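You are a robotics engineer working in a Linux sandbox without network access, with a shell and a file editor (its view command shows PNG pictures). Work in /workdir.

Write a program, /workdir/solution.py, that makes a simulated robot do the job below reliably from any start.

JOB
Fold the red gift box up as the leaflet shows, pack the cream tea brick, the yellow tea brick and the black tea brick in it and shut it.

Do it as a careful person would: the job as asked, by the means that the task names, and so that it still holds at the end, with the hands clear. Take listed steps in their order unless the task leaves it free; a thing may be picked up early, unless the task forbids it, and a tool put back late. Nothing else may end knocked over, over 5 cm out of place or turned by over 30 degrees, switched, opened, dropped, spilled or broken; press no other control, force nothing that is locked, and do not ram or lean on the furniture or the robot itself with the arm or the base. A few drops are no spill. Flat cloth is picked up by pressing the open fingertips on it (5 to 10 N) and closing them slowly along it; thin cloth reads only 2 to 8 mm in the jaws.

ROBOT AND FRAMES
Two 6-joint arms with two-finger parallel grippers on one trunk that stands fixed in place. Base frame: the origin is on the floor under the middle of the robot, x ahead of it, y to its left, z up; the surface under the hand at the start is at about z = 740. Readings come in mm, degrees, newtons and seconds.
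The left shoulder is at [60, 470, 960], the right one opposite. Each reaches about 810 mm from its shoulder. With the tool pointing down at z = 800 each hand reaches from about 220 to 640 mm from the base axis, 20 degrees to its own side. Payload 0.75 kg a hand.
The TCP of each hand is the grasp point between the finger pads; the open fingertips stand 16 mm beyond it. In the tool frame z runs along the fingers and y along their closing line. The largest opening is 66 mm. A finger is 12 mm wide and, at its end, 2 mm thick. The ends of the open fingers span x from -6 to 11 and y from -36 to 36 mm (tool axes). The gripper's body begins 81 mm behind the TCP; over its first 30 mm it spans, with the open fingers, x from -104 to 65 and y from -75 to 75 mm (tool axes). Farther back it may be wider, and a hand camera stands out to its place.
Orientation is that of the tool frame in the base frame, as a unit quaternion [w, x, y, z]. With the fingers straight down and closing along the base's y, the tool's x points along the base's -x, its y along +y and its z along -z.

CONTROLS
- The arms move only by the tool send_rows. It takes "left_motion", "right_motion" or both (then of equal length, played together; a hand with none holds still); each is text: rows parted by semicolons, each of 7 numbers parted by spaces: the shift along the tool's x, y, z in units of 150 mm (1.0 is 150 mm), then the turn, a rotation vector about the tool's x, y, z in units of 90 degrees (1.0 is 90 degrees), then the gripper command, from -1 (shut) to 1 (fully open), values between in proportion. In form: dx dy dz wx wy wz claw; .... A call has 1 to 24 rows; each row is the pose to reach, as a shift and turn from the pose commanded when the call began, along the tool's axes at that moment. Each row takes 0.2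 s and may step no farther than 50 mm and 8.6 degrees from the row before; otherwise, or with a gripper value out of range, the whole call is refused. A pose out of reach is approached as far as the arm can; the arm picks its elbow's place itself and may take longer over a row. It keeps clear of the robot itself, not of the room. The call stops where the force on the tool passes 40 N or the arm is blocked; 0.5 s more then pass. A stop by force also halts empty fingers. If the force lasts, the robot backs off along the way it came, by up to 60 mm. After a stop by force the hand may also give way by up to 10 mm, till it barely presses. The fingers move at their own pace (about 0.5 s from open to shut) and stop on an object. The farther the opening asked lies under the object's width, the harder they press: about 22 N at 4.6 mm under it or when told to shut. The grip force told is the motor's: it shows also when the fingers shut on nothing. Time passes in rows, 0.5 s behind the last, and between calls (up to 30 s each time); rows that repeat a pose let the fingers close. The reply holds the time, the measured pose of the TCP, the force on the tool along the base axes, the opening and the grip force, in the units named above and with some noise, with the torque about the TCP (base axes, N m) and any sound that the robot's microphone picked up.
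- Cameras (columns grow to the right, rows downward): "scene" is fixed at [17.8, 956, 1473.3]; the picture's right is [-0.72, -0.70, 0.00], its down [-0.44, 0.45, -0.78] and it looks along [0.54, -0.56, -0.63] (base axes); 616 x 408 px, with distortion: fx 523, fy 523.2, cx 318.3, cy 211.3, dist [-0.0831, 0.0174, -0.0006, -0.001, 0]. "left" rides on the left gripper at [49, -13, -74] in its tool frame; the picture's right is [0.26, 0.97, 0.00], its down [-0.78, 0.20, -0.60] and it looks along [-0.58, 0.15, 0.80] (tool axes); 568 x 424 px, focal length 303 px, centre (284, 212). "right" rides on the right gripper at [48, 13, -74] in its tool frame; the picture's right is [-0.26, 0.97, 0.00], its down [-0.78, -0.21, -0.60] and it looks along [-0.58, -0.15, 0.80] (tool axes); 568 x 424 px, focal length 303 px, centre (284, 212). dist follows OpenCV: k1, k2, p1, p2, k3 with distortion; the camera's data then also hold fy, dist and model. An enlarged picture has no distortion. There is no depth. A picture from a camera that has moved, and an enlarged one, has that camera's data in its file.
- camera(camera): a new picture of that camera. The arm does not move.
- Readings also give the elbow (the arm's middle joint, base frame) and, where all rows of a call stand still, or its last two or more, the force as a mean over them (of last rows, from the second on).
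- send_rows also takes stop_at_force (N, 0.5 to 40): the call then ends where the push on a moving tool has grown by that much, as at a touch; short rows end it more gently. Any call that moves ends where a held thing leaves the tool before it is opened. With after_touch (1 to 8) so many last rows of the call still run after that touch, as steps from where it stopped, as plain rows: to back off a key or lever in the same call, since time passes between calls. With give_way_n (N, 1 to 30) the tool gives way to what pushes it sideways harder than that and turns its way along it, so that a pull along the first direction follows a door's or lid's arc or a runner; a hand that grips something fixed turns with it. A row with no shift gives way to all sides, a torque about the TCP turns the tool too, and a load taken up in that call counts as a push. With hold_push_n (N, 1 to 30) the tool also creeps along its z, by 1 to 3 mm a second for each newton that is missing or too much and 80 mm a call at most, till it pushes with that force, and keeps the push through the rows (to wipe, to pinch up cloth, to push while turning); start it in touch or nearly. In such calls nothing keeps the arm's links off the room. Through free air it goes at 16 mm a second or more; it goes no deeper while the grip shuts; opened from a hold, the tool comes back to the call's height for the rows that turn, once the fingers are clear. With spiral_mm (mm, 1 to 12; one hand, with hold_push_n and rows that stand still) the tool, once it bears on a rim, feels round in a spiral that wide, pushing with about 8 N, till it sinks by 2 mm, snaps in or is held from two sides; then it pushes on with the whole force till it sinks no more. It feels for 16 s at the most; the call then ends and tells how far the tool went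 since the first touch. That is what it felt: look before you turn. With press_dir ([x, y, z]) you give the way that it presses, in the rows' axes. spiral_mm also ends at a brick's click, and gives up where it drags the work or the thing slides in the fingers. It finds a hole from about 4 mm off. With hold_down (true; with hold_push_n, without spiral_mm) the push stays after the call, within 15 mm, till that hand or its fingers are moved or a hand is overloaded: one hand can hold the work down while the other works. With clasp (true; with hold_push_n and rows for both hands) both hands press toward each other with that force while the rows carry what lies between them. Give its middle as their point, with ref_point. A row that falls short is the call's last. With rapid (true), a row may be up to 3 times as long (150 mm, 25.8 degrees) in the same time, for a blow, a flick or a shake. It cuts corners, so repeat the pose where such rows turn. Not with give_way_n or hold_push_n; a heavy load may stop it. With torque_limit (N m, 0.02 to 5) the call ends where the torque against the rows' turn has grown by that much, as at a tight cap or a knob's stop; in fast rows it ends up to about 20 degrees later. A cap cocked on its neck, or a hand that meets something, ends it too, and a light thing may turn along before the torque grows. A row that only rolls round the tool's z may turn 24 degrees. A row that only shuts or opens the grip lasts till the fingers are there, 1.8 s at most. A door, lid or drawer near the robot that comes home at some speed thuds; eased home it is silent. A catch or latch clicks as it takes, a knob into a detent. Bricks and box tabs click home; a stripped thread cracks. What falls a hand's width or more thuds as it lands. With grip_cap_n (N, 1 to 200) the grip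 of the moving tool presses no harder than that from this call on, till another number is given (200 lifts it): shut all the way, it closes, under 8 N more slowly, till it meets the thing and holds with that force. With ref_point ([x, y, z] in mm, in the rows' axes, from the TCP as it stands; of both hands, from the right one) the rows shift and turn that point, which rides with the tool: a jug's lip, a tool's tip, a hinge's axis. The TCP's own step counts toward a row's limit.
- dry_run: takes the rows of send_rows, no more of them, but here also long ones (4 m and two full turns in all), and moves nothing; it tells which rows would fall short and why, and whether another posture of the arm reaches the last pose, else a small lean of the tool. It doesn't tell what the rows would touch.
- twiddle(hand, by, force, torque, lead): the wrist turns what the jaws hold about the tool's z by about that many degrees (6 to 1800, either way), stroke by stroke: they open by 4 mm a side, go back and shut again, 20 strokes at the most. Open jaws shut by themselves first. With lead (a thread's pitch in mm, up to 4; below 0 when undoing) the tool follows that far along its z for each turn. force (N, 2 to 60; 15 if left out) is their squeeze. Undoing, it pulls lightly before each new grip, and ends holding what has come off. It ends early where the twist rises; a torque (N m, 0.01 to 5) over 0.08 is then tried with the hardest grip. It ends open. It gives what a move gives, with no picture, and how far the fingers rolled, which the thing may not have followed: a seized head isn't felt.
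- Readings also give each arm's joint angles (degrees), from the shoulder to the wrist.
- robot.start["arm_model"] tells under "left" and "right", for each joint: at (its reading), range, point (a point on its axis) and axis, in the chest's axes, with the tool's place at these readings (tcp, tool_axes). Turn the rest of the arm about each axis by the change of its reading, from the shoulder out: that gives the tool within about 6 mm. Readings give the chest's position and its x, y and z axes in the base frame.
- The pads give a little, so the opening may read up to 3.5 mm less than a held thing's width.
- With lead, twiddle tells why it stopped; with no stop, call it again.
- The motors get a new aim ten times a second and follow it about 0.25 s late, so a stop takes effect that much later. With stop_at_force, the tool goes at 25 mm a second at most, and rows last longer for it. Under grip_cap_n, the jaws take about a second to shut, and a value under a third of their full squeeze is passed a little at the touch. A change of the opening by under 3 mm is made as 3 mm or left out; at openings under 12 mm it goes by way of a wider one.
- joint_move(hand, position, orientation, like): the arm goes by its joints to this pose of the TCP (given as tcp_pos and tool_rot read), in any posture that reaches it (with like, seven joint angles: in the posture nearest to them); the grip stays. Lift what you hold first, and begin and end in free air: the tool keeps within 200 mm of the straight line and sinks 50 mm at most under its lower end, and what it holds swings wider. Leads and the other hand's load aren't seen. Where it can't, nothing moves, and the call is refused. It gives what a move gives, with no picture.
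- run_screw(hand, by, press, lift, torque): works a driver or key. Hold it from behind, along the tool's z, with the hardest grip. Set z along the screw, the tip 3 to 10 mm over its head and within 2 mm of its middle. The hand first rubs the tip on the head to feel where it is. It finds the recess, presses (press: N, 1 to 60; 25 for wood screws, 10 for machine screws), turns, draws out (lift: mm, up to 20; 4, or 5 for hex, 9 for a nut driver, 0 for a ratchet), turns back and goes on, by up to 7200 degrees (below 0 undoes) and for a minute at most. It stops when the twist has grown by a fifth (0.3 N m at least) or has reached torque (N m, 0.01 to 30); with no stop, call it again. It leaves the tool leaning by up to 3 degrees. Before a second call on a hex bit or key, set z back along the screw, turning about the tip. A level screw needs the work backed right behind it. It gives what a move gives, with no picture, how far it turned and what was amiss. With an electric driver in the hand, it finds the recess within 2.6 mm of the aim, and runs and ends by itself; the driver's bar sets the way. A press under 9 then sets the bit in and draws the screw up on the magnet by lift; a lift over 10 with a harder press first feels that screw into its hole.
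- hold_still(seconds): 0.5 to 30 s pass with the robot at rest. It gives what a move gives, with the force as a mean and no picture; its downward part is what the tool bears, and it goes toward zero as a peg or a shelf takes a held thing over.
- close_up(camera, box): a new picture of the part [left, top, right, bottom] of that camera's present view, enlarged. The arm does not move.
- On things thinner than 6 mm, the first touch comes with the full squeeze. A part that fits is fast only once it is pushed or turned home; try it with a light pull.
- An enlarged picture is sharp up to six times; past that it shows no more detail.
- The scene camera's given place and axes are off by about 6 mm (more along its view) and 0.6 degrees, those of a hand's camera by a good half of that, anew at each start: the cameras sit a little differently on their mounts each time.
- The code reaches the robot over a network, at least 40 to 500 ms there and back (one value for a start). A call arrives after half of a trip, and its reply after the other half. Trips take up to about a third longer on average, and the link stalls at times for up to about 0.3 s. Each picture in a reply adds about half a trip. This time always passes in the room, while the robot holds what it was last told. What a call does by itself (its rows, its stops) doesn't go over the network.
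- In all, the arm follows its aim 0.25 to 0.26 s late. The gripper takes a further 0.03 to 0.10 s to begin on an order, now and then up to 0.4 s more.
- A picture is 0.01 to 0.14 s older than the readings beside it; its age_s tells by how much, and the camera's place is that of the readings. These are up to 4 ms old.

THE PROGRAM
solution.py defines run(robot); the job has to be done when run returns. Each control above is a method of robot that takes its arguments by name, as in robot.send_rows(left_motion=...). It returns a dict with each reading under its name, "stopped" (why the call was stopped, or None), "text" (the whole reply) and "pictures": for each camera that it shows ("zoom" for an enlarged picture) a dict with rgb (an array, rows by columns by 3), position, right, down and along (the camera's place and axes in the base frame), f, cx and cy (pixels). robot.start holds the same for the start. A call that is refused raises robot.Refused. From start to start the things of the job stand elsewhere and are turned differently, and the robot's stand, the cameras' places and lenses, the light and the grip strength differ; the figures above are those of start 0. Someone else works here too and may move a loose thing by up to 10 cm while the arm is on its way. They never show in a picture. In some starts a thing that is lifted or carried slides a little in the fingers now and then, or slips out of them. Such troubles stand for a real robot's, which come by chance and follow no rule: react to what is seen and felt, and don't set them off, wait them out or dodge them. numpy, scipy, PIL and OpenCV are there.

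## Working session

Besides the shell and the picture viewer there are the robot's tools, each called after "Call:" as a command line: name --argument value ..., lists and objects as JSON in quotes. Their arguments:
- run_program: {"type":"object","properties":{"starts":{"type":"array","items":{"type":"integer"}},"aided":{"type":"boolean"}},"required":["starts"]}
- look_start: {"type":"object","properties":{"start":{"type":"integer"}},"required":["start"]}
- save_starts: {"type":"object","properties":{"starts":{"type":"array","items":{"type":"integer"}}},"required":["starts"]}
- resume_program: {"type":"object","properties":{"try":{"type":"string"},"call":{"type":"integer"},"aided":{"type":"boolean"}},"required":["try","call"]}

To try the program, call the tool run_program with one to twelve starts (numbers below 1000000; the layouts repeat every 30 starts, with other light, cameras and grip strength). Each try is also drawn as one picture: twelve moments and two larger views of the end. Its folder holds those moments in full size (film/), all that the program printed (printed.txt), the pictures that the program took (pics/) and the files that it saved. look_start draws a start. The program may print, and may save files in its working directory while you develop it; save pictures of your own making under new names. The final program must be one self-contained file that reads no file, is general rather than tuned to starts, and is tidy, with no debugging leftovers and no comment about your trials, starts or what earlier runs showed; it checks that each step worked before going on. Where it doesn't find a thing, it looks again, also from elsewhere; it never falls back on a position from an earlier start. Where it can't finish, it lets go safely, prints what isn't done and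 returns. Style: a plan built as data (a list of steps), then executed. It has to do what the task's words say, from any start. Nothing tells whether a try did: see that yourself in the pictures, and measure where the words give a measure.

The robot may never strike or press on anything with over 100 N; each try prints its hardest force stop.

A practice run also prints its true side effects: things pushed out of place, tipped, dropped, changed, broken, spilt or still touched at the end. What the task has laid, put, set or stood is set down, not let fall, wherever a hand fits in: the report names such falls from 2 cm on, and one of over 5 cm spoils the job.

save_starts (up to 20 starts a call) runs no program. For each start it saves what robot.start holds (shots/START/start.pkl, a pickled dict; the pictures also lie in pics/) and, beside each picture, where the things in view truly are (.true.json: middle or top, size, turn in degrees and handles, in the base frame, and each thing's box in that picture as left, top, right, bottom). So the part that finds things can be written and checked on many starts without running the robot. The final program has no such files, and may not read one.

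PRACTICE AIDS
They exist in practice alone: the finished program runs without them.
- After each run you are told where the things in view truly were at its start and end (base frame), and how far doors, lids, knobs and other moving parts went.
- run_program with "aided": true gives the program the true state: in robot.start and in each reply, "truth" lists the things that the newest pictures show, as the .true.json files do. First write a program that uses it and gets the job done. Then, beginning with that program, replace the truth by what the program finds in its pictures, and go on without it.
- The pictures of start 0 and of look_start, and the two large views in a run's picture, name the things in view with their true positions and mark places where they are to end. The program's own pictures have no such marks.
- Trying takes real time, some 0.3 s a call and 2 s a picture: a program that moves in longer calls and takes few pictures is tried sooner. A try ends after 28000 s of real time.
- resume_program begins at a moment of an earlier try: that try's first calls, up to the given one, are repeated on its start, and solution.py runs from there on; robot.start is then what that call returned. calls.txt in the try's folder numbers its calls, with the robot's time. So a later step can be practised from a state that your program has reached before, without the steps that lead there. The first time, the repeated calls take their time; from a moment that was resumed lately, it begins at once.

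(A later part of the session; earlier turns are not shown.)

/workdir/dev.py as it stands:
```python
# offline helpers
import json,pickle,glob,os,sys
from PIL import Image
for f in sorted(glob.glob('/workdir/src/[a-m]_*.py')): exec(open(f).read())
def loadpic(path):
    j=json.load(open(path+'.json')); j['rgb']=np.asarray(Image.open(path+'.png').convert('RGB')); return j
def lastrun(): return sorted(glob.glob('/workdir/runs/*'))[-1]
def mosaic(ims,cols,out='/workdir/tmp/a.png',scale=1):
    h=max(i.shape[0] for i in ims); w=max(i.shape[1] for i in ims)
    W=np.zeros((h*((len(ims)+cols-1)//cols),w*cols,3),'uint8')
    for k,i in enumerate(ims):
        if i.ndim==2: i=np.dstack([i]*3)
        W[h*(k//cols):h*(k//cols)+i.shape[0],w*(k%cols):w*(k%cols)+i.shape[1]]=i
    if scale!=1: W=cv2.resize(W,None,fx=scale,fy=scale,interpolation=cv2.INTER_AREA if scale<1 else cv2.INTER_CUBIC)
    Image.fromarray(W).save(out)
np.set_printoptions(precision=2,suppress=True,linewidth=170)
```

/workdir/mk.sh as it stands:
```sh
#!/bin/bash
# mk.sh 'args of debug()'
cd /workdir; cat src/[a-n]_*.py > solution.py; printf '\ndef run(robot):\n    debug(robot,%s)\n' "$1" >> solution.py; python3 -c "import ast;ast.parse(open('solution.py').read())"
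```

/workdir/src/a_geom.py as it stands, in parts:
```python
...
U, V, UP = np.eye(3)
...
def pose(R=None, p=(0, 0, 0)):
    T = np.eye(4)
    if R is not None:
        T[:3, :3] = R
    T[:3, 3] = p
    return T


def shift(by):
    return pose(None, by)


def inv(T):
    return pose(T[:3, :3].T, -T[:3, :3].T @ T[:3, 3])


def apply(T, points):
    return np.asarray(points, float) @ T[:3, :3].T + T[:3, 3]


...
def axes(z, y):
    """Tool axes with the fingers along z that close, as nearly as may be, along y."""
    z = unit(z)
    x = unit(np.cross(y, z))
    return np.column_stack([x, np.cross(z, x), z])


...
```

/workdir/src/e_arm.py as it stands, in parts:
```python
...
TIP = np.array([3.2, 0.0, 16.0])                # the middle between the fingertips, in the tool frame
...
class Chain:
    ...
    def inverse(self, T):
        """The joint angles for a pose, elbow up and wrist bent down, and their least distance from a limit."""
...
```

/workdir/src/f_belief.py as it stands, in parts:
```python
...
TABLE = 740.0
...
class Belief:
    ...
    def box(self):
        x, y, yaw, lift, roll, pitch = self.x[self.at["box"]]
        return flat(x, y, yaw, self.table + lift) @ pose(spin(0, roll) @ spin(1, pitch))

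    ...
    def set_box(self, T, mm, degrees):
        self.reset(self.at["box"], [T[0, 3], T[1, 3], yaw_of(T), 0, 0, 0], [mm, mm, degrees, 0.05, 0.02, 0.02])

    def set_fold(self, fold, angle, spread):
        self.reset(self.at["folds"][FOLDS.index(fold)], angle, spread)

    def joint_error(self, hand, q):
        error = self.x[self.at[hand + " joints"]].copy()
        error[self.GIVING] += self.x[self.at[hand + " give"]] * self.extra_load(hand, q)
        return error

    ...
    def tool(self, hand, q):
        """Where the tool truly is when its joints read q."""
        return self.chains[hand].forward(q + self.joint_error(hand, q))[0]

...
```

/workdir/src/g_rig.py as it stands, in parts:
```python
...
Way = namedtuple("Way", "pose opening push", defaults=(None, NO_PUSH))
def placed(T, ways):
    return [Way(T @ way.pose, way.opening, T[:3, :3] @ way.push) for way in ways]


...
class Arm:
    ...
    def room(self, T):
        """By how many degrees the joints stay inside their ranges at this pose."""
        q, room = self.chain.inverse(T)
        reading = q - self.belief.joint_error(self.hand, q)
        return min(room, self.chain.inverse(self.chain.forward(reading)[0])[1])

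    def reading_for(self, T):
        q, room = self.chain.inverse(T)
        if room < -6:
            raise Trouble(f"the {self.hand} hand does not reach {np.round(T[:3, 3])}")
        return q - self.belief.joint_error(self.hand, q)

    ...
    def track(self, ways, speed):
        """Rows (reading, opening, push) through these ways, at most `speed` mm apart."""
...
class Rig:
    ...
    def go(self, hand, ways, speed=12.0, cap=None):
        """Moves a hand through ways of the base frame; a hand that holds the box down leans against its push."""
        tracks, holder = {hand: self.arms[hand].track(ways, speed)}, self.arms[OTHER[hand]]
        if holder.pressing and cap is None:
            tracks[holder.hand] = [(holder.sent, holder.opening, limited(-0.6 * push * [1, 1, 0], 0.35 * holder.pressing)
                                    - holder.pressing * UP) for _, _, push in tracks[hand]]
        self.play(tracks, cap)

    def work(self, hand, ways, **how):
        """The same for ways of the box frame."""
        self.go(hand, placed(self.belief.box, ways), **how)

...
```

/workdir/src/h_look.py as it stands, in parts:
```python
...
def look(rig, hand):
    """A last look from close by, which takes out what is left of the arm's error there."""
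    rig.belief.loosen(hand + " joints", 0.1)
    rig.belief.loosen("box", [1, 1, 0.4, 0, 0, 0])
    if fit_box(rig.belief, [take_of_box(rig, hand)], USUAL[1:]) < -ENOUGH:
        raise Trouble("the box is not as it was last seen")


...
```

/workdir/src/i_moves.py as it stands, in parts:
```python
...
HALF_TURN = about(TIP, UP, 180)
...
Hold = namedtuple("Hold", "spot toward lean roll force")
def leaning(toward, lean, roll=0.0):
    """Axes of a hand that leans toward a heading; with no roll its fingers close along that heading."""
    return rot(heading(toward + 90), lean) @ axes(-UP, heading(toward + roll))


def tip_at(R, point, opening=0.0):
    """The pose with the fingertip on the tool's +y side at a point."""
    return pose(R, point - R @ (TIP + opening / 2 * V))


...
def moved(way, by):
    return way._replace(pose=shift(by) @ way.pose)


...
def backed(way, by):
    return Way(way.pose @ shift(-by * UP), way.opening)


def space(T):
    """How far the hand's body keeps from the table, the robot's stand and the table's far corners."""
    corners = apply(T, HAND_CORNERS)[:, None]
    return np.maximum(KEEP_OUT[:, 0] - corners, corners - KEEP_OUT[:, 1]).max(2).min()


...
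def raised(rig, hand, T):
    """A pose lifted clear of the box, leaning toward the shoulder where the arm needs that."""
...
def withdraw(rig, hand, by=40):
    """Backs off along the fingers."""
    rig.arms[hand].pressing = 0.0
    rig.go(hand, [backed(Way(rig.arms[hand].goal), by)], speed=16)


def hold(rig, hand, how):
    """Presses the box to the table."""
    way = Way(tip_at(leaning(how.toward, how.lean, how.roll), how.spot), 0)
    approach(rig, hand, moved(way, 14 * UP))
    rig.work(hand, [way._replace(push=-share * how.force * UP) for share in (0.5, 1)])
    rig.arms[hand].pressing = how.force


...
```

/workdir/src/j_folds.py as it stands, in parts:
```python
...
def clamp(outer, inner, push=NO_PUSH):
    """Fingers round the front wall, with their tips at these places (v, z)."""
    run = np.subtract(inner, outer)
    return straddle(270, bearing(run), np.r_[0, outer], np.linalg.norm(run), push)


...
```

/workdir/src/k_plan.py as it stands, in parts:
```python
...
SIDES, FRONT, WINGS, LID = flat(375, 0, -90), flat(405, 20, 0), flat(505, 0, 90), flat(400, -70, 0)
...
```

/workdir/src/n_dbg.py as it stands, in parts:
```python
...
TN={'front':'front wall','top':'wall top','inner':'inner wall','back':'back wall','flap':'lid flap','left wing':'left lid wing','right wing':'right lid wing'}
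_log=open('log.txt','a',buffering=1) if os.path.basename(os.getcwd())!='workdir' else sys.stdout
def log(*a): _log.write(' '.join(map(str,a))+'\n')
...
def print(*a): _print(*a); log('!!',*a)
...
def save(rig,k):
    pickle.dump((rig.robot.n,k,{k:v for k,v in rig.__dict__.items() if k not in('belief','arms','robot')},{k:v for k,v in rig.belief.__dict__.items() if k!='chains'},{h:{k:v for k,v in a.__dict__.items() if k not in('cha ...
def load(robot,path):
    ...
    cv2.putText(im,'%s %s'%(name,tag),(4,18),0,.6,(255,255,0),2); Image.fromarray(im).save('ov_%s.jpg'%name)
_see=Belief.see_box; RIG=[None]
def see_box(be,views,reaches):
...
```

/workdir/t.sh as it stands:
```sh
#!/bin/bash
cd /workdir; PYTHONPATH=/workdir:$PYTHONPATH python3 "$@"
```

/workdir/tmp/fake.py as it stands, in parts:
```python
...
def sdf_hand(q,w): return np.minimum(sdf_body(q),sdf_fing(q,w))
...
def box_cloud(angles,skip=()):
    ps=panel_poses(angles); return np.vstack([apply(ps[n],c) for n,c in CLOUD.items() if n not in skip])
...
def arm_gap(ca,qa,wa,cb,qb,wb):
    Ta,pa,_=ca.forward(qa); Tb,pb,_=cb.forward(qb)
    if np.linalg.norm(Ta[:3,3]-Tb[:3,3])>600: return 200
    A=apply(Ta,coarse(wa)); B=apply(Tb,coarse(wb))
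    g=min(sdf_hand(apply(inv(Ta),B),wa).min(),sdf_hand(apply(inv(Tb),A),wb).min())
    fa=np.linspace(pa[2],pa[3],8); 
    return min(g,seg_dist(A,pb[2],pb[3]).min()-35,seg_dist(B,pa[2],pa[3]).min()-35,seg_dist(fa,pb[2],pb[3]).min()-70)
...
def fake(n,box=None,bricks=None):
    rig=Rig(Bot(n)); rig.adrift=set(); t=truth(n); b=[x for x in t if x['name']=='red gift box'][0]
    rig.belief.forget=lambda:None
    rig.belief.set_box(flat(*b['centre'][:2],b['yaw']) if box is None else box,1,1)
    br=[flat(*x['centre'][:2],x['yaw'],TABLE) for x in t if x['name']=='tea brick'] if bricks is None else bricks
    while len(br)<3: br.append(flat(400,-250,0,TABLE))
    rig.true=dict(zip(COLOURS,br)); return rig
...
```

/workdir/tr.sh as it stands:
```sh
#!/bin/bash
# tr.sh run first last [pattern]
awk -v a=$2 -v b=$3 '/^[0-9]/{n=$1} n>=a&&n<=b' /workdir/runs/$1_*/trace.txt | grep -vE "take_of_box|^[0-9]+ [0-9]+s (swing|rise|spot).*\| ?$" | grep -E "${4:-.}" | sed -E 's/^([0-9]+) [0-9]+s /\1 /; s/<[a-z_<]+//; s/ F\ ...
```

```bash
cd /workdir && cat tmp/f2.py; echo ------; cat tmp/f3.py; echo -----; cat tmp/f1.py; echo; cat dv.py | head -80
```

```text
from fake import *
import fake as F
DETAIL[0]=False
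REC={}
_p=Rig.play
def play(rig,tracks,cap=None):
    for h,t in tracks.items():
        o=rig.arms[OTHER[h]]
        if (o.pressing or NOW[0].startswith(('fold the','bend'))and apply(rig.arms[h].chain.forward(t[-1][0])[0],TIP)[2]<770) and not rig.arms[h].pressing:
            d=REC.setdefault(NOW[0],{}).setdefault(h,dict(rows=[],an=[],box=rig.belief.box))
            d['rows']+=[(q,w) for q,w,p in t]; d['an'].append(dict(rig.belief.angles))
    _p(rig,tracks,cap)
Rig.play=play
rig=fake(12)
for s in PLAN: do(rig,s)
pickle.dump(REC,open('tmp/rec.pkl','wb'))
print({k:{h:len(d['rows']) for h,d in v.items()} for k,v in REC.items()})
------
from fake import *
REC=pickle.load(open('tmp/rec.pkl','rb')); rig=fake(12)
def search(what,hand,spots,azs,leans,skip=(),cur=None,extra=(),rolls=range(0,360,15),n=4):
    d=REC[what][hand]; B=d['box']; ch=rig.arms[OTHER[hand]].chain; cw=rig.arms[hand].chain
    rows=d['rows'][::3]
    W=np.vstack([apply(cw.forward(q)[0],coarse(w)) for q,w in rows]); W=np.unique((W/8).round(),axis=0)*8
    C=np.vstack([apply(B,box_cloud({**a,**e},skip)) for a in (d['an'][0],d['an'][-1]) for e in ({},)+tuple(extra)]); C=C[C[:,2]>TABLE+8]; C=np.unique((C/4).round(),axis=0)*4
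    def ev(spot,az,lean,roll):
        T=B@tip_at(leaning(az,lean,roll),np.array(spot,float)); q,room=ch.inverse(T)
        if room<5: return None
        P=apply(T,coarse(0)); low=apply(T,HAND_CORNERS)[:,2].min()-TABLE
        obs=min(np.maximum(P[:,0]-180,P[:,2]-840).min(),np.maximum.reduce([600-P[:,0],P[:,1]+185,P[:,2]-890]).min(),np.maximum.reduce([604-P[:,0],250-P[:,1],P[:,2]-1005]).min())
        if low<18 or obs<10: return None
        Ti=inv(T); g=sdf_hand(apply(Ti,W),0).min(); b=sdf_hand(apply(Ti,C),0).min() if len(C) else 99
        # does the camera see the box?
        return (min(g,45)+min(b,14)*2.5+min(room,15)*1.5-lean*.2+min(low,35)*.3+min(obs,30)*.3-abs(q[5])/30,spot,az,lean,roll,dict(g=round(g),b=round(b),room=round(room),low=round(low),obs=round(obs),q5=round(q[5])))
    print(what,hand,'now',cur and ev(*cur[:4]))
    out=[r for s in spots for a in azs for l in leans for ro in rolls for r in [ev(s,a,l,ro)] if r]
    out.sort(key=lambda x:-x[0])
    for r in out[:n]: print('   ',round(r[0]),r[1:])
if __name__=='__main__':
    search('fold the right side up','right',[(0,0,1),(-30,0,1)],range(150,241,15),(15,25),cur=SIDE_HOLD,extra=[{'right side':146}])
    search('square the right back ear','right',[(-50,-10,1)],range(120,241,30),(15,25),cur=EAR_HOLD)
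    search('turn the right front ear in','right',[(-50,-10,1)],range(120,241,30),(15,25),cur=EAR_HOLD)
    search('turn the right back ear in','right',[(-50,-10,1)],range(120,241,30),(15,25),cur=EAR_HOLD)
    search('start the front wall','left',[(20,-76,1)],range(240,331,30),(25,35),cur=FRONT_HOLD)
    search('bend the inner wall','right',[(-25,-89,1),(-10,-89,1)],range(60,151,15),(35,42,48),cur=KINK_HOLD)
    search('lock the front wall','right',[(0,15,1),(0,28,1),(-30,20,1)],range(60,151,15),(35,42),cur=FLOOR_HOLD)
    search('start the lid','left',[(45,130,1)],range(-60,91,30),(15,25,35),cur=LID_HOLD)
    search('fold the right wing up','right',[(-25,172,1),(-25,160,1)],range(150,271,15),(25,35),cur=WING_HOLD)
    search('fold the flap up','left',[(-20,150,1),(0,150,1)],range(240,301,15),(25,35),cur=FLAP_HOLD)
    search('raise the back wall','left',[(-18,-53,47.5)],[270],(40,),skip=('front','top','inner'),cur=WALL_HOLD,rolls=(0,180))
-----
from fake import *
rig=fake(12)
for s in PLAN:
    t,r=do(rig,s); print(r,t,flush=True)
print(ROWS,PICS)
print(rig.arms['left'].chain.range.tolist())

from dev import *
exec(open('/workdir/src/n_dbg.py').read()); exec(open('/workdir/src/n_exp.py').read())
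class FakeR:
    start={}; Refused=Exception
def offline(path): return load(FakeR(),path)
```

```bash
cd /workdir && cat tmp/fake.py; cat rep.py
```

```text
from dev import *
import dev
from scipy.spatial import ConvexHull
G=dev.__dict__
def planes_of(h): return np.unique(ConvexHull(h).equations.round(4),axis=0)
def cloud_of(h,step=18):
    H=ConvexHull(h); E={tuple(sorted((a,b))) for s in H.simplices for a in s for b in s if a!=b}
    return np.vstack([np.linspace(h[a],h[b],int(np.linalg.norm(h[a]-h[b])/step)+2) for a,b in E])
BOXES=np.array([[(b.min(0)+b.max(0))/2,(b.max(0)-b.min(0))/2] for b in HAND_BLOCKS])
def sdf_body(q):
    d=np.abs(q[...,None,:]-BOXES[:,0])-BOXES[:,1]; return (np.linalg.norm(np.maximum(d,0),axis=-1)+np.minimum(d.max(-1),0)).min(-1)
def sdf_fing(q,w):
    up=np.clip(16-q[...,2],0,97); y=np.abs(q[...,1])-w/2
    f=np.stack([np.maximum(-1.7-np.minimum(.35*up,26)-q[...,0],q[...,0]-8.1-np.minimum(.21*up,19))*.95,np.maximum(.09*up-y,(y-2-np.minimum(.43*up,26))*.92),np.maximum(q[...,2]-16,-81-q[...,2])],-1)
    return np.linalg.norm(np.maximum(f,0),axis=-1)+np.minimum(f.max(-1),0)
def sdf_hand(q,w): return np.minimum(sdf_body(q),sdf_fing(q,w))
_cc={}
def coarse(w):
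    w=round(w/4)*4
    if w not in _cc: _cc[w]=np.unique((np.vstack([cloud_of(h,30) for h in [finger_hull(1,w),finger_hull(-1,w)]+HAND_BLOCKS])/4).round(0),axis=0)*4
    return _cc[w]
def panel_cloud(P,step=12):
    o=P.outline; e=np.vstack([np.linspace(o[k],o[(k+1)%len(o)],int(np.linalg.norm(o[k]-o[(k+1)%len(o)])/4)+2) for k in range(len(o))])
    g=np.stack(np.meshgrid(np.arange(o[:,0].min(),o[:,0].max(),step),np.arange(o[:,1].min(),o[:,1].max(),step)),-1).reshape(-1,2)
    g=np.vstack([e]+[p for p in g if cv2.pointPolygonTest(np.float32(o),tuple(map(float,p)),False)>0]); return np.c_[g,np.full(len(g),MID)]
CLOUD={n:panel_cloud(P) for n,P in PANELS.items()}
def box_cloud(angles,skip=()):
    ps=panel_poses(angles); return np.vstack([apply(ps[n],c) for n,c in CLOUD.items() if n not in skip])
def seg_dist(p,a,b):
    d=b-a; t=np.clip((p-a)@d/(d@d),0,1); return np.linalg.norm(p-a-t[:,None]*d,axis=1)
def arm_gap(ca,qa,wa,cb,qb,wb):
    Ta,pa,_=ca.forward(qa); Tb,pb,_=cb.forward(qb)
    if np.linalg.norm(Ta[:3,3]-Tb[:3,3])>600: return 200
    A=apply(Ta,coarse(wa)); B=apply(Tb,coarse(wb))
    g=min(sdf_hand(apply(inv(Ta),B),wa).min(),sdf_hand(apply(inv(Tb),A),wb).min())
    fa=np.linspace(pa[2],pa[3],8); 
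    return min(g,seg_dist(A,pb[2],pb[3]).min()-35,seg_dist(B,pa[2],pa[3]).min()-35,seg_dist(fa,pb[2],pb[3]).min()-70)
def truth(n):
    j=json.load(open(f'/workdir/shots/{n}/pics/000_scene.true.json')); return j if isinstance(j,list) else j['things']
class Bot:
    def __init__(s,n): s.start=pickle.load(open(f'/workdir/shots/{n}/start.pkl','rb'))
STATS={}; NOW=['']; DETAIL=[True]; ROWS=[0]; PICS=[0]; MODE=['']
def stat(k,v): 
    d=STATS.setdefault(NOW[0],{}); 
    if v<d.get(k,1e9): d[k]=v
def play(rig,tracks,cap=None):
    count=max(map(len,tracks.values())); ROWS[0]+=count+3
    an=rig.belief.angles; ps=panel_poses(an); B=rig.belief.box
    fn=[f.function for f in __import__('inspect').stack(0)[1:5]]; free='swing' in fn or 'travel' in fn or 'rise' in fn
    for k in range(count):
        for h,t in tracks.items():
            a=rig.arms[h]; q,w,p=t[min(k,len(t)-1)]; a.q=a.sent=q; a.opening=a.width=w
            T=a.chain.forward(q)[0]; rm=np.r_[np.minimum(q-a.chain.range[:,0],a.chain.range[:,1]-q),q[2]-11.2-10,q[4]-8]; stat('room %s%d%s'%(h[0],rm.argmin(),'f' if free else ''),rm.min()); C=apply(T,HAND_CORNERS)
            stat('table',C[:,2].min()-TABLE)
            P=apply(T,coarse(w))
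            stat('stand',np.maximum(P[:,0]-180,P[:,2]-840).min())
            stat('carton',np.maximum.reduce([600-P[:,0],P[:,1]+185,P[:,2]-890]).min())
            stat('leaflet',np.maximum.reduce([604-P[:,0],250-P[:,1],P[:,2]-1005]).min())
            if not NOW[0].startswith(('lay','pack','find')):
                for Bk in rig.true.values():
                    stat('brick '+h[0],sdf_hand(apply(inv(T)@Bk,BRK),w).min())
            if DETAIL[0] or free:
                for n,c in CLOUD.items():
                    if abs(ps[n][2,2]-1)<.02: continue
                    x=apply(inv(T)@B@ps[n],c); stat('body %s-%s'%(h[0],n),sdf_body(x).min()+20)
                    if free: stat('fing %s-%s'%(h[0],n),sdf_fing(x,w).min()+25)
        L,R=rig.arms['left'],rig.arms['right']
        stat('hands'+('' if not free else '(free)'),arm_gap(L.chain,L.q,L.width,R.chain,R.q,R.width))
Rig.play=play; Rig.anchor=lambda rig,h: None
def fsurvey(rig,folds=()):
    for hand in HANDS: rig.swing(hand, viewpoint(rig.arms[hand], apply(rig.belief.box, MIDDLE + 20 * UP), 400, 42), FULL_OPENING)
    PICS[0]+=2
def fpic(*a,**k): PICS[0]+=1; return 100
def fspot(rig,plane,radius):
    PICS[0]+=1
    return {c:T for c,T in rig.true.items() if np.linalg.norm(T[:2,3]-plane[:2,3])<radius}
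_sd=G['set_down']
def fset(rig,colour,there,plane): rig.true[colour]=plane; _sd(rig,colour,there,plane)
_dn=G['draw_near']
def fdraw(rig,top,toward):
    _dn(rig,top,toward); by=limited((toward-top)*[1,1,0],130); LOG.append('draw')
    for c,T in rig.true.items():
        if np.linalg.norm(T[:2,3]-top[:2])<1: rig.true[c]=shift(by)@T; return
    rig.belief.set_box(shift(by)@rig.belief.box,1,1)
LOG=[]
def wrap_log(name):
    f=G[name]
    def g(rig,hand,*a,**k): LOG.append(name[6:]+'-'+hand[0]); return f(rig,hand,*a,**k)
    G[name]=g
wrap_log('pinch_ear'); wrap_log('pinch_edge')
G.update(survey=fsurvey,look=fpic,take_of_box=fpic,fit_box=lambda *a:100,check_grip=lambda *a:None,spot=fspot,set_down=fset,draw_near=fdraw,find_box=fpic)
Belief.see_fingers=lambda *a:1; Belief.forget_=Belief.forget
def fake(n,box=None,bricks=None):
    rig=Rig(Bot(n)); rig.adrift=set(); t=truth(n); b=[x for x in t if x['name']=='red gift box'][0]
    rig.belief.forget=lambda:None
    rig.belief.set_box(flat(*b['centre'][:2],b['yaw']) if box is None else box,1,1)
    br=[flat(*x['centre'][:2],x['yaw'],TABLE) for x in t if x['name']=='tea brick'] if bricks is None else bricks
    while len(br)<3: br.append(flat(400,-250,0,TABLE))
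    rig.true=dict(zip(COLOURS,br)); return rig
BRK=block((-22,0,22),(-38,-19,0,19,38),(18,))
LIM={'brick':15,'room':9,'table':14,'stand':15,'carton':15,'leaflet':15,'body':28,'fing':28,'hands':18}
def report(name):
    d=STATS.get(name,{}); off={'body':20,'fing':25}
    return ' '.join('%s=%d;'%(k,v-off.get(k[:4],0)) for k,v in d.items() if v<[l for p,l in LIM.items() if k.startswith(p)][0])
def do(rig,step):
    NOW[0]=step.what; STATS.pop(step.what,0); LOG.clear(); r0=ROWS[0]; err=''
    try:
        if step.place is not None:
            NOW[0]='bring'; STATS.pop('bring',0); G['bring'](rig,step.place); 
            if LOG: err+=' BRING %s [%s]'%(LOG,report('bring')); LOG.clear()
            NOW[0]=step.what
        step.act(rig)
        if step.folds: fsurvey(rig)
    except Trouble as e: err+=' TROUBLE '+str(e)
    return '%s: %s %s %s'%(step.what,report(step.what),LOG or '',err),ROWS[0]-r0
from dev import *
def load_see(f):
    st,reaches,vs,an,b,cd=pickle.load(open(f,'rb')); ch={}
    for h in HANDS: ch[h]=Chain.__new__(Chain); ch[h].__dict__.update(cd[h])
    be=Belief(ch); be.state=st; views=[]
    for name,rgb,read,f_,c,dist,hid in vs:
        v=View(name,dict(rgb=rgb,right=read[:3,0],down=read[:3,1],along=read[:3,2],position=read[:3,3],f=f_[0],fy=f_[1],cx=c[0]+.5,cy=c[1]+.5,dist=dist))
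        v.hidden=np.unpackbits(hid)[:v.hidden.size].reshape(v.hidden.shape)>0; views.append(v)
    return be,views,reaches,an,b
def run_dir(n): return glob.glob('/workdir/runs/%s_*'%n)[0]
```

```bash
cd /workdir && cat dev.py | head -20; cat > tmp/g1.py <<'E'
from fake import *
rig=fake(12); B=shift(TABLE*UP)@FRONT@shift(12*V); L,R=rig.arms['left'],rig.arms['right']
w=clamp((-62,6),(-53,6))
for fl in (0,1):
    T=B@(w.pose@HALF_TURN if fl else w.pose); q,room=R.chain.inverse(T); print('flip',fl,'tool x',(inv(B)@T)[:3,0],q,room)
    out=[]
    for u in (-55,-70,-85):
      for az in (150,165,180,195):
        for lean in (20,30,40,50):
            for roll in (0,180):
                H=B@tip_at(leaning(az,lean,roll),np.array([u,-56,50.])); ql,rl=L.chain.inverse(H)
                if rl<5: continue
                g=arm_gap(L.chain,ql,0,R.chain,q,10)
                out.append((round(g),u,az,lean,roll,round(rl),round(space(H)),round(ql[5])))
    out.sort(reverse=True)
    for o in [o for o in out if o[1]>-80][:8]+out[:2]: print('  ',o)
E
./t.sh tmp/g1.py
```

```text
# offline helpers
import json,pickle,glob,os,sys
from PIL import Image
for f in sorted(glob.glob('/workdir/src/[a-m]_*.py')): exec(open(f).read())
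def loadpic(path):
    j=json.load(open(path+'.json')); j['rgb']=np.asarray(Image.open(path+'.png').convert('RGB')); return j
def lastrun(): return sorted(glob.glob('/workdir/runs/*'))[-1]
def mosaic(ims,cols,out='/workdir/tmp/a.png',scale=1):
    h=max(i.shape[0] for i in ims); w=max(i.shape[1] for i in ims)
    W=np.zeros((h*((len(ims)+cols-1)//cols),w*cols,3),'uint8')
    for k,i in enumerate(ims):
        if i.ndim==2: i=np.dstack([i]*3)
        W[h*(k//cols):h*(k//cols)+i.shape[0],w*(k%cols):w*(k%cols)+i.shape[1]]=i
    if scale!=1: W=cv2.resize(W,None,fx=scale,fy=scale,interpolation=cv2.INTER_AREA if scale<1 else cv2.INTER_CUBIC)
    Image.fromarray(W).save(out)
np.set_printoptions(precision=2,suppress=True,linewidth=170)
flip 0 tool x [ 1. -0.  0.] [  52.44   56.55   55.81    0.     67.65 -127.56] 13.454694026202993
   (-13, -70, 195, 50, 180, 12, 5, 23)
   (-13, -70, 165, 50, 180, 26, 4, 25)
   (-15, -70, 180, 50, 180, 20, 9, 24)
   (-15, -70, 180, 50, 0, 20, 9, -155)
   (-16, -55, 195, 50, 0, 12, 19, -157)
   (-16, -55, 165, 50, 180, 26, 19, 24)
   (-16, -70, 195, 50, 0, 13, 4, -155)
   (-17, -55, 195, 50, 180, 11, 20, 22)
   (-8, -85, 150, 50, 0, 24, -3, -147)
   (-9, -85, 195, 50, 180, 12, -10, 25)
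flip 1 tool x [-1.  0.  0.] [51.93 57.53 53.81  0.   68.66 51.93] 12.465017298601005
   (21, -70, 180, 50, 180, 20, 9, 24)
   (21, -70, 180, 50, 0, 20, 9, -155)
   (18, -70, 195, 50, 0, 13, 4, -155)
   (18, -70, 165, 50, 180, 26, 4, 25)
   (17, -70, 195, 50, 180, 12, 5, 23)
   (17, -70, 165, 50, 0, 21, 5, -154)
   (16, -70, 180, 40, 180, 22, 15, 12)
   (16, -70, 180, 40, 0, 8, 15, -167)
   (35, -85, 180, 50, 180, 20, -6, 25)
   (35, -85, 180, 50, 0, 21, -6, -154)
```

```bash
cd /workdir && cat > src/m_exp.py <<'E'
def exp2(rig):
    arm=rig.arms['right']; be=rig.belief; g=inv(be.box)@arm.goal
    be.set_box(be.box@shift((apply(inv(be.box),arm.tip)[1]+58.3)*V),2,1)
    for f,a in (('top',71),('inner',109)): be.set_fold(f,a,3)
    up=Way(tip_at(axes(-UP,g[:3,1]*[0,1,0]),np.array([0,-58.3,7])),0,-2*UP)
    rig.work('right',[up]*3,cap=14)
    hold(rig,'left',Hold((-72,-56,50),180,40,180,8))
    save(rig,17)
    l=rig.arms['left']
    for f in (12,16,20,24,28):
        rig.go('left',[Way(l.goal,0,-f*UP)]*3)
        if rig.clicks: break
    rig.work('right',[up._replace(opening=24)]*3,cap=200)
    withdraw(rig,'left',50); withdraw(rig,'right',70)
E
./mk.sh 'ck=("063",494),stop=17,after=exp2'
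```

```text
(no output)
```

Call:
resume_program --try "063_start12" --call 494 --aided true

```text
start 12: the program crashed; ended at 860 s after 4 calls; force stops 0; side effects: brick box front is still touched; brick box inner is still touched; picture: runs/064_start12/film.png
truly, at the start (base frame, mm): red gift box middle [406.0, 112.0, 741.0], turned 31.0 degrees; tea brick middle [551.0, -61.0, 749.0], turned 58.0 degrees; red gift box inside top [405.0, 113.0, 743.0], turned 31.0 degrees; tea brick middle [279.0, -153.0, 749.0], turned 10.0 degrees; tea brick middle [368.0, -188.0, 749.0], turned 105.0 degrees; red gift box back wall middle [363.0, 185.0, 741.0], turned to -0.0 degrees (shut 90.0, open 0.0); red gift box left back ear middle [257.0, 121.0, 741.0], turned to 0.0 degrees (shut 90.0, open 0.0); red gift box left side middle [299.0, 49.0, 741.0], turned to 0.0 degrees (shut 90.0, open 0.0); red gift box lid middle [323.0, 253.0, 741.0], turned to -0.0 degrees (shut 90.0, open 0.0); red gift box left lid wing middle [224.0, 197.0, 741.0], turned to 0.0 degrees (shut 90.0, open 0.0); red gift box left front ear middle [343.0, -26.0, 741.0], turned to -0.0 degrees (shut 90.0, open 0.0); red gift box front wall middle [449.0, 39.0, 741.0], turned to -0.0 degrees (shut 90.0, open 0.0); red gift box lid flap middle [285.0, 317.0, 741.0], turned to 0.0 degrees (shut 90.0, open 0.0); red gift box right back ear middle [470.0, 247.0, 741.0], turned to 0.0 degrees (shut 90.0, open 0.0); red gift box right lid wing middle [419.0, 313.0, 741.0], turned to 0.0 degrees (shut 90.0, open 0.0); red gift box wall top middle [462.0, 17.0, 741.0], turned to -0.0 degrees (shut 90.0, open 0.0)
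truly, at the end (base frame, mm): red gift box middle [408.0, 37.0, 742.0], turned 3.0 degrees; tea brick middle [494.0, -272.0, 749.0], turned 1.0 degrees; red gift box inside top [408.0, 39.0, 744.0], turned 3.0 degrees; red gift box front wall middle [411.0, -24.0, 765.0], turned to 89.9 degrees (shut 90.0, open 0.0); red gift box inner wall middle [410.0, -18.0, 767.0], turned to 108.1 degrees (shut 90.0, open 0.0); red gift box wall top middle [410.0, -21.0, 788.0], turned to 72.1 degrees (shut 90.0, open 0.0); red gift box left back ear middle [329.0, 92.0, 765.0], turned to 91.3 degrees (shut 90.0, open 0.0); red gift box left side middle [306.0, 33.0, 765.0], turned to 88.8 degrees (shut 90.0, open 0.0); red gift box right side middle [510.0, 42.0, 765.0], turned to 88.8 degrees (shut 90.0, open 0.0); red gift box right back ear middle [482.0, 94.0, 765.0], turned to 100.7 degrees (shut 90.0, open 0.0); red gift box back wall middle [404.0, 122.0, 742.0], turned to -0.1 degrees (shut 90.0, open 0.0); red gift box left lid wing middle [287.0, 198.0, 742.0], turned to 0.1 degrees (shut 90.0, open 0.0); red gift box lid middle [401.0, 200.0, 742.0], turned to 0.0 degrees (shut 90.0, open 0.0); red gift box lid flap middle [397.0, 275.0, 742.0], turned to 0.0 degrees (shut 90.0, open 0.0); red gift box right lid wing middle [514.0, 208.0, 742.0], turned to 0.2 degrees (shut 90.0, open 0.0); samples carton middle [705.0, -310.0, 815.0], turned -87.0 degrees
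truly, parts that move: red gift box back wall turns from 90 (shut) to 0 (open) degrees: -0 at the start, -0.1 to 2.5 on the way, -0.1 at the end; red gift box left back ear turns from 90 (shut) to 0 (open) degrees: 0 at the start, 0 to 91.4 on the way, 91.3 at the end; red gift box left side turns from 90 (shut) to 0 (open) degrees: 0 at the start, 0 to 90.3 on the way, 88.8 at the end; red gift box lid turns from 90 (shut) to 0 (open) degrees: -0 at the start, -0 to -0 on the way, 0 at the end; red gift box left lid wing turns from 90 (shut) to 0 (open) degrees: 0 at the start, 0 to 0.1 on the way, 0.1 at the end; red gift box left front ear turns from 90 (shut) to 0 (open) degrees: -0 at the start, -0 to -0 on the way, -0 at the end; red gift box front wall turns from 90 (shut) to 0 (open) degrees: -0 at the start, -0 to 90.6 on the way, 89.9 at the end; red gift box lid flap turns from 90 (shut) to 0 (open) degrees: 0 at the start, 0 to 0 on the way, 0 at the end
Traceback (most recent call last):
  File "solution.py", line 1938, in run
    debug(robot,ck=("063",494),stop=17,after=exp2)
    ~~~~~^^^^^^^^^^^^^^^^^^^^^^^^^^^^^^^^^^^^^^^^^
  File "solution.py", line 1934, in debug
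    if after: after(rig)
              ~~~~~^^^^^
  File "solution.py", line 1820, in exp2
    hold(rig,'left',Hold((-72,-56,50),180,40,180,8))
    ~~~~^^^^^^^^^^^^^^^^^^^^^^^^^^^^^^^^^^^^^^^^^^^^
  File "solution.py", line 1197, in hold
    approach(rig, hand, moved(way, 14 * UP))
    ~~~~~~~~^^^^^^^^^^^^^^^^^^^^^^^^^^^^^^^^
  File "solution.py", line 1184, in approach
    travel(rig, hand, placed(rig.belief.box, [way])[0])
    ~~~~~~^^^^^^^^^^^^^^^^^^^^^^^^^^^^^^^^^^^^^^^^^^^^^
  File "solution.py", line 1178, in travel
    rig.swing(hand, raised(rig, hand, way.pose), way.opening)
    ~~~~~~~~~^^^^^^^^^^^^^^^^^^^^^^^^^^^^^^^^^^^^^^^^^^^^^^^^
  File "solution.py", line 909, in swing
    self.play({hand: rows})
    ~~~~~~~~~^^^^^^^^^^^^^^
  File "solution.py", line 878, in play
    raise Trouble(reply["stopped"] or "a hand fell short of its pose")
<run_path>.Trouble: a hand fell short of its pose
```

```bash
cd /workdir && cat runs/064*/log.txt; F=1 ./tr.sh 064 482 520; ls runs/064*/ck*
```

```text
   [497] swing<travel<approach ['left hand out of reach, approached as far as the arm can: row 11 (row 11: the arm would meet the other arm; short by 5.0 mm and 6.0 degrees)']
Traceback (most recent call last):
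  File "solution.py", line 1934, in debug
    if after: after(rig)
              ~~~~~^^^^^
  File "solution.py", line 1820, in exp2
    hold(rig,'left',Hold((-72,-56,50),180,40,180,8))
    ~~~~^^^^^^^^^^^^^^^^^^^^^^^^^^^^^^^^^^^^^^^^^^^^
  File "solution.py", line 1197, in hold
    approach(rig, hand, moved(way, 14 * UP))
    ~~~~~~~~^^^^^^^^^^^^^^^^^^^^^^^^^^^^^^^^
  File "solution.py", line 1184, in approach
    travel(rig, hand, placed(rig.belief.box, [way])[0])
    ~~~~~~^^^^^^^^^^^^^^^^^^^^^^^^^^^^^^^^^^^^^^^^^^^^^
  File "solution.py", line 1178, in travel
    rig.swing(hand, raised(rig, hand, way.pose), way.opening)
    ~~~~~~~~~^^^^^^^^^^^^^^^^^^^^^^^^^^^^^^^^^^^^^^^^^^^^^^^^
  File "solution.py", line 909, in swing
    self.play({hand: rows})
    ~~~~~~~~~^^^^^^^^^^^^^^
  File "solution.py", line 878, in play
    raise Trouble(reply["stopped"] or "a hand fell short of its pose")
<run_path>.Trouble: a hand fell short of its pose

495 exp2 r[-1 -60 4] lag[1 2 3] w8.7 F[16 20 -6 12] | front=90 top=72 inner=108 rs=89 rbe=101 ls=89 lbe=91 x=408 y=38 z=742 yaw=3
497 swing l[-75 33 94] lag[ 3 -89 10] w0.0 F[-7 10 0 26] | y=37
498 anchor l[-75 33 94] lag[0 0 0] w0.0 F[3 -2 -1 26] | ls: cannot access 'runs/064*/ck*': No such file or directory
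```

```bash
cd /workdir && cat > tmp/g2.py <<'E'
from fake import *
exec(open('/workdir/src/n_dbg.py').read().split('_see=Belief')[0].replace("_log=open","_log=sys.stdout#"))
rig,k=load(None,'runs/063_start12/ck_494.pkl'); be=rig.belief; L,R=rig.arms['left'],rig.arms['right']
be.set_box(be.box@shift((apply(inv(be.box),R.tip)[1]+58.3)*V),2,1); B=be.box
how=Hold((-72,-56,50),180,40,180,8)
T=raised(rig,'left',B@shift(14*UP)@tip_at(leaning(how.toward,how.lean,how.roll),how.spot)); print(apply(inv(B)@T,TIP))
a,b=L.sent,L.reading_for(T); print(a,b)
count = int(np.max(np.abs(b-a) / [4.5, 4.5, 4.5, 7, 7, 7.5])) + 2
for k,s in enumerate(np.arange(1,count+1)/count):
    q=a+(b-a)*(2*s+1-np.cos(np.pi*s))/4
    print(k+1,apply(inv(B)@be.tool('left',q),TIP).round(),round(arm_gap(L.chain,q,0,R.chain,R.q,9)),round(arm_gap(L.chain,q+be.joint_error('left',q),0,R.chain,R.q+be.joint_error('right',R.q),9)))
out=[]
q=R.q+be.joint_error('right',R.q)
for u in (-70,-85):
  for az in (105,120,135,150,165):
    for lean in (30,40,50):
        for roll in (0,180):
            H=B@tip_at(leaning(az,lean,roll),np.array([u,-56,50.])); ql,rl=L.chain.inverse(H)
            if rl<5: continue
            H2=H@shift(-50*UP); q2,r2=L.chain.inverse(H2)
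            out.append((round(arm_gap(L.chain,ql,0,R.chain,q,10)),round(arm_gap(L.chain,q2,0,R.chain,q,10)),u,az,lean,roll,round(rl),round(r2),round(space(H)),round(space(H2)),round(ql[5]),round(sdf_hand(apply(inv(H)@B,box_cloud(be.angles,('front','top','inner','left front ear'))),0).min())))
out.sort(reverse=True)
for o in out[:22]: print(o)
E
./t.sh tmp/g2.py
```

```text
[-72.  -56.  102.4]
!! [-72.  -56.  102.4]
[ 32.   32.9 105.2  72.2  38.5 -21.7] [ 73.1  43.2  71.7 -43.   65.3   8.6]
!! [ 32.   32.9 105.2  72.2  38.5 -21.7] [ 73.1  43.2  71.7 -43.   65.3   8.6]
1 [-10.  57.  51.] 29 33
!! 1 [-10.  57.  51.] 29 33
2 [-21.  51.  49.] 22 25
!! 2 [-21.  51.  49.] 22 25
3 [-34.  45.  45.] 15 16
!! 3 [-34.  45.  45.] 15 16
4 [-47.  39.  42.] 7 8
!! 4 [-47.  39.  42.] 7 8
5 [-60.  35.  37.] -1 0
!! 5 [-60.  35.  37.] -1 0
6 [-72.  32.  33.] -10 -18
!! 6 [-72.  32.  33.] -10 -18
7 [-81.  29.  29.] -28 -31
!! 7 [-81.  29.  29.] -28 -31
8 [-87.  27.  26.] -32 -31
!! 8 [-87.  27.  26.] -32 -31
9 [-90.  24.  25.] -28 -25
!! 9 [-90.  24.  25.] -28 -25
10 [-90.  20.  26.] -20 -18
!! 10 [-90.  20.  26.] -20 -18
11 [-87.  14.  30.] -14 -11
!! 11 [-87.  14.  30.] -14 -11
12 [-84.   7.  37.] -14 -10
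!! 12 [-84.   7.  37.] -14 -10
13 [-80.  -3.  46.] -11 -11
!! 13 [-80.  -3.  46.] -11 -11
14 [-76. -14.  57.] -14 -12
!! 14 [-76. -14.  57.] -14 -12
15 [-73. -26.  69.] -16 -15
!! 15 [-73. -26.  69.] -16 -15
16 [-72. -37.  81.] -19 -15
!! 16 [-72. -37.  81.] -19 -15
17 [-72. -47.  92.] -21 -12
!! 17 [-72. -47.  92.] -21 -12
18 [-72. -56. 102.] -21 -13
!! 18 [-72. -56. 102.] -21 -13
(33, 58, -85, 165, 50, 180, 26, 32, -7, -9, 26, 7)
!! (33, 58, -85, 165, 50, 180, 26, 32, -7, -9, 26, 7)
(32, 58, -85, 165, 50, 0, 22, 22, -6, -9, -153, 7)
!! (32, 58, -85, 165, 50, 0, 22, 22, -6, -9, -153, 7)
(29, 54, -85, 150, 50, 180, 26, 28, -3, -9, 31, 7)
!! (29, 54, -85, 150, 50, 180, 26, 28, -3, -9, 31, 7)
(29, 39, -85, 165, 40, 180, 27, 34, 4, 18, 9, 9)
!! (29, 39, -85, 165, 40, 180, 27, 34, 4, 18, 9, 9)
(28, 54, -85, 150, 50, 0, 25, 26, 0, -9, -148, 7)
!! (28, 54, -85, 150, 50, 0, 25, 26, 0, -9, -148, 7)
(28, 41, -85, 165, 40, 0, 5, 4, 4, 18, -170, 9)
!! (28, 41, -85, 165, 40, 0, 5, 4, 4, 18, -170, 9)
(25, 48, -85, 150, 40, 180, 23, 26, 4, 18, 4, 9)
!! (25, 48, -85, 150, 40, 180, 23, 26, 4, 18, 4, 9)
(25, 47, -85, 135, 50, 180, 14, 16, 4, 0, 44, 7)
!! (25, 47, -85, 135, 50, 180, 14, 16, 4, 0, 44, 7)
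(23, 47, -85, 135, 50, 0, 14, 15, 15, 4, -135, 7)
!! (23, 47, -85, 135, 50, 0, 14, 15, 15, 4, -135, 7)
(22, 43, -85, 135, 40, 180, 9, 11, 15, 18, -4, 9)
!! (22, 43, -85, 135, 40, 180, 9, 11, 15, 18, -4, 9)
(21, 22, -85, 150, 30, 180, 27, 31, 26, 44, -23, 11)
!! (21, 22, -85, 150, 30, 180, 27, 31, 26, 44, -23, 11)
(20, 38, -85, 120, 50, 180, 7, 7, 4, 13, 76, 7)
!! (20, 38, -85, 120, 50, 180, 7, 7, 4, 13, 76, 7)
(19, 44, -70, 165, 50, 180, 25, 32, 8, -6, 25, 11)
!! (19, 44, -70, 165, 50, 180, 25, 32, 8, -6, 25, 11)
(19, 44, -70, 165, 50, 0, 21, 21, 9, -5, -154, 11)
!! (19, 44, -70, 165, 50, 0, 21, 21, 9, -5, -154, 11)
(19, 23, -85, 150, 30, 0, 18, 18, 27, 44, 157, 11)
!! (19, 23, -85, 150, 30, 0, 18, 18, 27, 44, 157, 11)
(18, 20, -85, 135, 30, 180, 18, 21, 27, 44, -44, 11)
!! (18, 20, -85, 135, 30, 180, 18, 21, 27, 44, -44, 11)
(17, 37, -85, 120, 50, 0, 7, 7, 38, 19, -101, 7)
!! (17, 37, -85, 120, 50, 0, 7, 7, 38, 19, -101, 7)
(17, 13, -85, 165, 30, 180, 27, 34, 25, 44, -8, 11)
!! (17, 13, -85, 165, 30, 180, 27, 34, 25, 44, -8, 11)
(16, 40, -70, 150, 50, 180, 25, 27, 7, -1, 30, 11)
!! (16, 40, -70, 150, 50, 180, 25, 27, 7, -1, 30, 11)
(15, 40, -70, 150, 50, 0, 24, 25, 15, 2, -149, 11)
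!! (15, 40, -70, 150, 50, 0, 24, 25, 15, 2, -149, 11)
(15, 28, -70, 165, 40, 180, 27, 34, 14, 18, 7, 16)
!! (15, 28, -70, 165, 40, 180, 27, 34, 14, 18, 7, 16)
(13, 33, -70, 135, 50, 180, 13, 14, 4, 11, 43, 11)
!! (13, 33, -70, 135, 50, 180, 13, 14, 4, 11, 43, 11)
```

```bash
cd /workdir && cat > tmp/g2.py <<'E'
from fake import *
exec(open('/workdir/src/n_dbg.py').read().split('_see=Belief')[0].replace("_log=open","_log=sys.stdout#")); print=_print
rig,k=load(None,'runs/063_start12/ck_494.pkl'); be=rig.belief; L,R=rig.arms['left'],rig.arms['right']
be.set_box(be.box@shift((apply(inv(be.box),R.tip)[1]+58.3)*V),2,1); B=be.box
for az,lean in ((145,35),(140,38),(150,33)):
    way = Way(tip_at(leaning(az, lean, 180), np.array([-87, -56, 50.])), 0)
    rows=L.track(placed(B,[moved(way, (-50, 140, 70)), backed(way, 70), backed(way, 14),way]),20)
    print(az,lean,[(round(arm_gap(L.chain,q+be.joint_error('left',q),0,R.chain,R.q+be.joint_error('right',R.q),9)),round(space(be.tool('left',q))),round(L.room(be.tool('left',q)))) for q,_,_ in rows[::2]+rows[-1:]])
E
./t.sh tmp/g2.py
cat > src/m_exp.py <<'E'
def exp2(rig):
    arm=rig.arms['right']; be=rig.belief; g=inv(be.box)@arm.goal
    be.set_box(be.box@shift((apply(inv(be.box),arm.tip)[1]+58.3)*V),2,1)
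    for f,a in (('top',71),('inner',109)): be.set_fold(f,a,3)
    up=Way(tip_at(axes(-UP,g[:3,1]*[0,1,0]),np.array([0,-58.3,7])),0,-2*UP)
    rig.work('right',[up]*3,cap=14)
    way = Way(tip_at(leaning(145, 35, 180), np.array([-87, -56, 50.])), 0)
    rig.work('left',[moved(way, (-50, 140, 70)), backed(way, 70), backed(way, 14)],speed=20)
    look(rig,'left')
    save(rig,17)
    for f in (6,12,16,20,24,28):
        rig.work('left',[way._replace(push=-f*UP)]*3)
        if rig.clicks: break
    rig.work('right',[up._replace(opening=24)]*3,cap=200)
    withdraw(rig,'left',70); withdraw(rig,'right',70)
E
./mk.sh 'ck=("063",494),stop=17,after=exp2'
```

```text
145 35 [(38, 65, 27), (36, 80, 25), (33, 102, 23), (14, 96, 21), (1, 73, 19), (5, 66, 17), (32, 62, 15), (62, 59, 15), (80, 57, 15), (95, 58, 16), (107, 60, 18), (86, 56, 19), (63, 52, 22), (48, 48, 25), (36, 17, 22), (24, 16, 20), (24, 16, 20)]
140 38 [(39, 65, 27), (36, 80, 24), (34, 99, 22), (19, 97, 19), (5, 76, 17), (8, 62, 14), (34, 57, 12), (63, 54, 10), (80, 51, 10), (91, 51, 10), (101, 53, 12), (98, 52, 14), (74, 47, 15), (56, 42, 17), (46, 25, 17), (29, 18, 15), (24, 9, 14)]
150 33 [(38, 65, 27), (36, 80, 25), (32, 104, 23), (10, 94, 22), (-1, 72, 20), (3, 68, 19), (32, 65, 18), (63, 63, 19), (83, 62, 19), (101, 63, 21), (99, 63, 23), (78, 60, 25), (60, 56, 27), (38, 53, 30), (31, 22, 27), (24, 21, 25), (24, 21, 25)]
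```

Call:
resume_program --try "063_start12" --call 494 --aided true

```text
start 12: the program ran to its end; ended at 875 s after 13 calls; force stops 0; side effects: none; picture: runs/065_start12/film.png
truly, at the start (base frame, mm): red gift box middle [406.0, 112.0, 741.0], turned 31.0 degrees; tea brick middle [551.0, -61.0, 749.0], turned 58.0 degrees; red gift box inside top [405.0, 113.0, 743.0], turned 31.0 degrees; tea brick middle [279.0, -153.0, 749.0], turned 10.0 degrees; tea brick middle [368.0, -188.0, 749.0], turned 105.0 degrees; red gift box back wall middle [363.0, 185.0, 741.0], turned to -0.0 degrees (shut 90.0, open 0.0); red gift box left back ear middle [257.0, 121.0, 741.0], turned to 0.0 degrees (shut 90.0, open 0.0); red gift box left side middle [299.0, 49.0, 741.0], turned to 0.0 degrees (shut 90.0, open 0.0); red gift box lid middle [323.0, 253.0, 741.0], turned to -0.0 degrees (shut 90.0, open 0.0); red gift box left lid wing middle [224.0, 197.0, 741.0], turned to 0.0 degrees (shut 90.0, open 0.0); red gift box left front ear middle [343.0, -26.0, 741.0], turned to -0.0 degrees (shut 90.0, open 0.0); red gift box front wall middle [449.0, 39.0, 741.0], turned to -0.0 degrees (shut 90.0, open 0.0); red gift box lid flap middle [285.0, 317.0, 741.0], turned to 0.0 degrees (shut 90.0, open 0.0); red gift box right back ear middle [470.0, 247.0, 741.0], turned to 0.0 degrees (shut 90.0, open 0.0); red gift box right lid wing middle [419.0, 313.0, 741.0], turned to 0.0 degrees (shut 90.0, open 0.0); red gift box wall top middle [462.0, 17.0, 741.0], turned to -0.0 degrees (shut 90.0, open 0.0)
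truly, at the end (base frame, mm): red gift box middle [404.0, 39.0, 742.0], turned 4.0 degrees; tea brick middle [494.0, -272.0, 749.0], turned 1.0 degrees; red gift box inside top [404.0, 41.0, 743.0], turned 4.0 degrees; tea brick middle [335.0, -271.0, 749.0], turned 1.0 degrees; tea brick middle [417.0, -272.0, 749.0], turned -180.0 degrees; red gift box wall top middle [407.0, -19.0, 787.0], turned to 76.4 degrees (shut 90.0, open 0.0); red gift box inner wall middle [407.0, -15.0, 766.0], turned to 102.4 degrees (shut 90.0, open 0.0); red gift box front wall middle [408.0, -22.0, 764.0], turned to 89.5 degrees (shut 90.0, open 0.0); red gift box left side middle [302.0, 33.0, 764.0], turned to 88.4 degrees (shut 90.0, open 0.0); red gift box left back ear middle [323.0, 92.0, 765.0], turned to 91.3 degrees (shut 90.0, open 0.0); red gift box right side middle [505.0, 46.0, 764.0], turned to 88.5 degrees (shut 90.0, open 0.0); red gift box right back ear middle [477.0, 98.0, 765.0], turned to 100.6 degrees (shut 90.0, open 0.0); red gift box back wall middle [398.0, 123.0, 742.0], turned to 0.0 degrees (shut 90.0, open 0.0); red gift box left lid wing middle [279.0, 197.0, 742.0], turned to 0.5 degrees (shut 90.0, open 0.0); red gift box lid middle [393.0, 202.0, 742.0], turned to -0.0 degrees (shut 90.0, open 0.0); red gift box right lid wing middle [506.0, 212.0, 742.0], turned to 0.2 degrees (shut 90.0, open 0.0)
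truly, parts that move: red gift box back wall turns from 90 (shut) to 0 (open) degrees: -0 at the start, -0.5 to 2.5 on the way, 0 at the end; red gift box left back ear turns from 90 (shut) to 0 (open) degrees: 0 at the start, 0 to 91.3 on the way, 91.3 at the end; red gift box left side turns from 90 (shut) to 0 (open) degrees: 0 at the start, 0 to 91.7 on the way, 88.4 at the end; red gift box lid turns from 90 (shut) to 0 (open) degrees: -0 at the start, -0 to -0 on the way, -0 at the end; red gift box left lid wing turns from 90 (shut) to 0 (open) degrees: 0 at the start, 0 to 0.5 on the way, 0.5 at the end; red gift box left front ear turns from 90 (shut) to 0 (open) degrees: -0 at the start, -0 to -0 on the way, -0 at the end; red gift box front wall turns from 90 (shut) to 0 (open) degrees: -0 at the start, -0 to 90.5 on the way, 89.5 at the end; red gift box lid flap turns from 90 (shut) to 0 (open) degrees: 0 at the start, 0 to 0 on the way, 0 at the end
```

```bash
cd /workdir && cat runs/065*/log.txt; F=1 ./tr.sh 065 482 520; ls runs/065*/ck*
```

```text
495 exp2 r[-1 -60 4] lag[1 1 3] w8.7 F[16 20 -5 12] | front=90 top=72 inner=108 rs=89 rbe=101 ls=89 lbe=91 x=407 y=38 z=742 yaw=3
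496 exp2 l[-132 85 108] lag[ 38 -137 -47] w0.0 F[5 -7 -4 26] | x=408
497 exp2 l[-97 -49 52] lag[3 -3 10] w0.0 F[-3 10 3 26] | z=743
   look l 47/50 [-0.8  1.8 -0.7]
499 exp2 l[-89 -54 42] lag[2 -2 8] w0.0 F[-5 12 13 26] | top=73 inner=107 ls=90 x=409 y=36 z=744 yaw=4 tilt=1
500 exp2 l[-88 -54 41] lag[1 -2 9] w0.0 F[-4 12 16 26] | 
501 exp2 l[-87 -54 41] lag[0 -2 9] w0.0 F[-3 5 19 26] | ls=92 y=35 yaw=5
502 exp2 l[-87 -54 41] lag[0 -2 9] w0.0 F[-3 9 22 25] | 
503 exp2 l[-87 -55 41] lag[0 -1 9] w0.0 F[-2 9 24 25] | 
504 exp2 l[-87 -55 41] lag[0 -1 9] w0.0 F[-1 3 27 26] | 
505 exp2 r[0 -60 6] lag[0 2 1] w23.7 F[10 11 -5 0] | top=76 inner=103 ls=90 z=742 tilt=0
506 withdraw2 l[-121 -31 98] lag[1 -2 10] w0.0 F[ 4 -10 -5 26] | ls=88 x=404 y=39 yaw=4
507 withdraw2 r[ 0 -59 76] lag[0 1 1] w23.7 F[-1 0 -7 0] | 
runs/065_start12/ck_498.pkl
```

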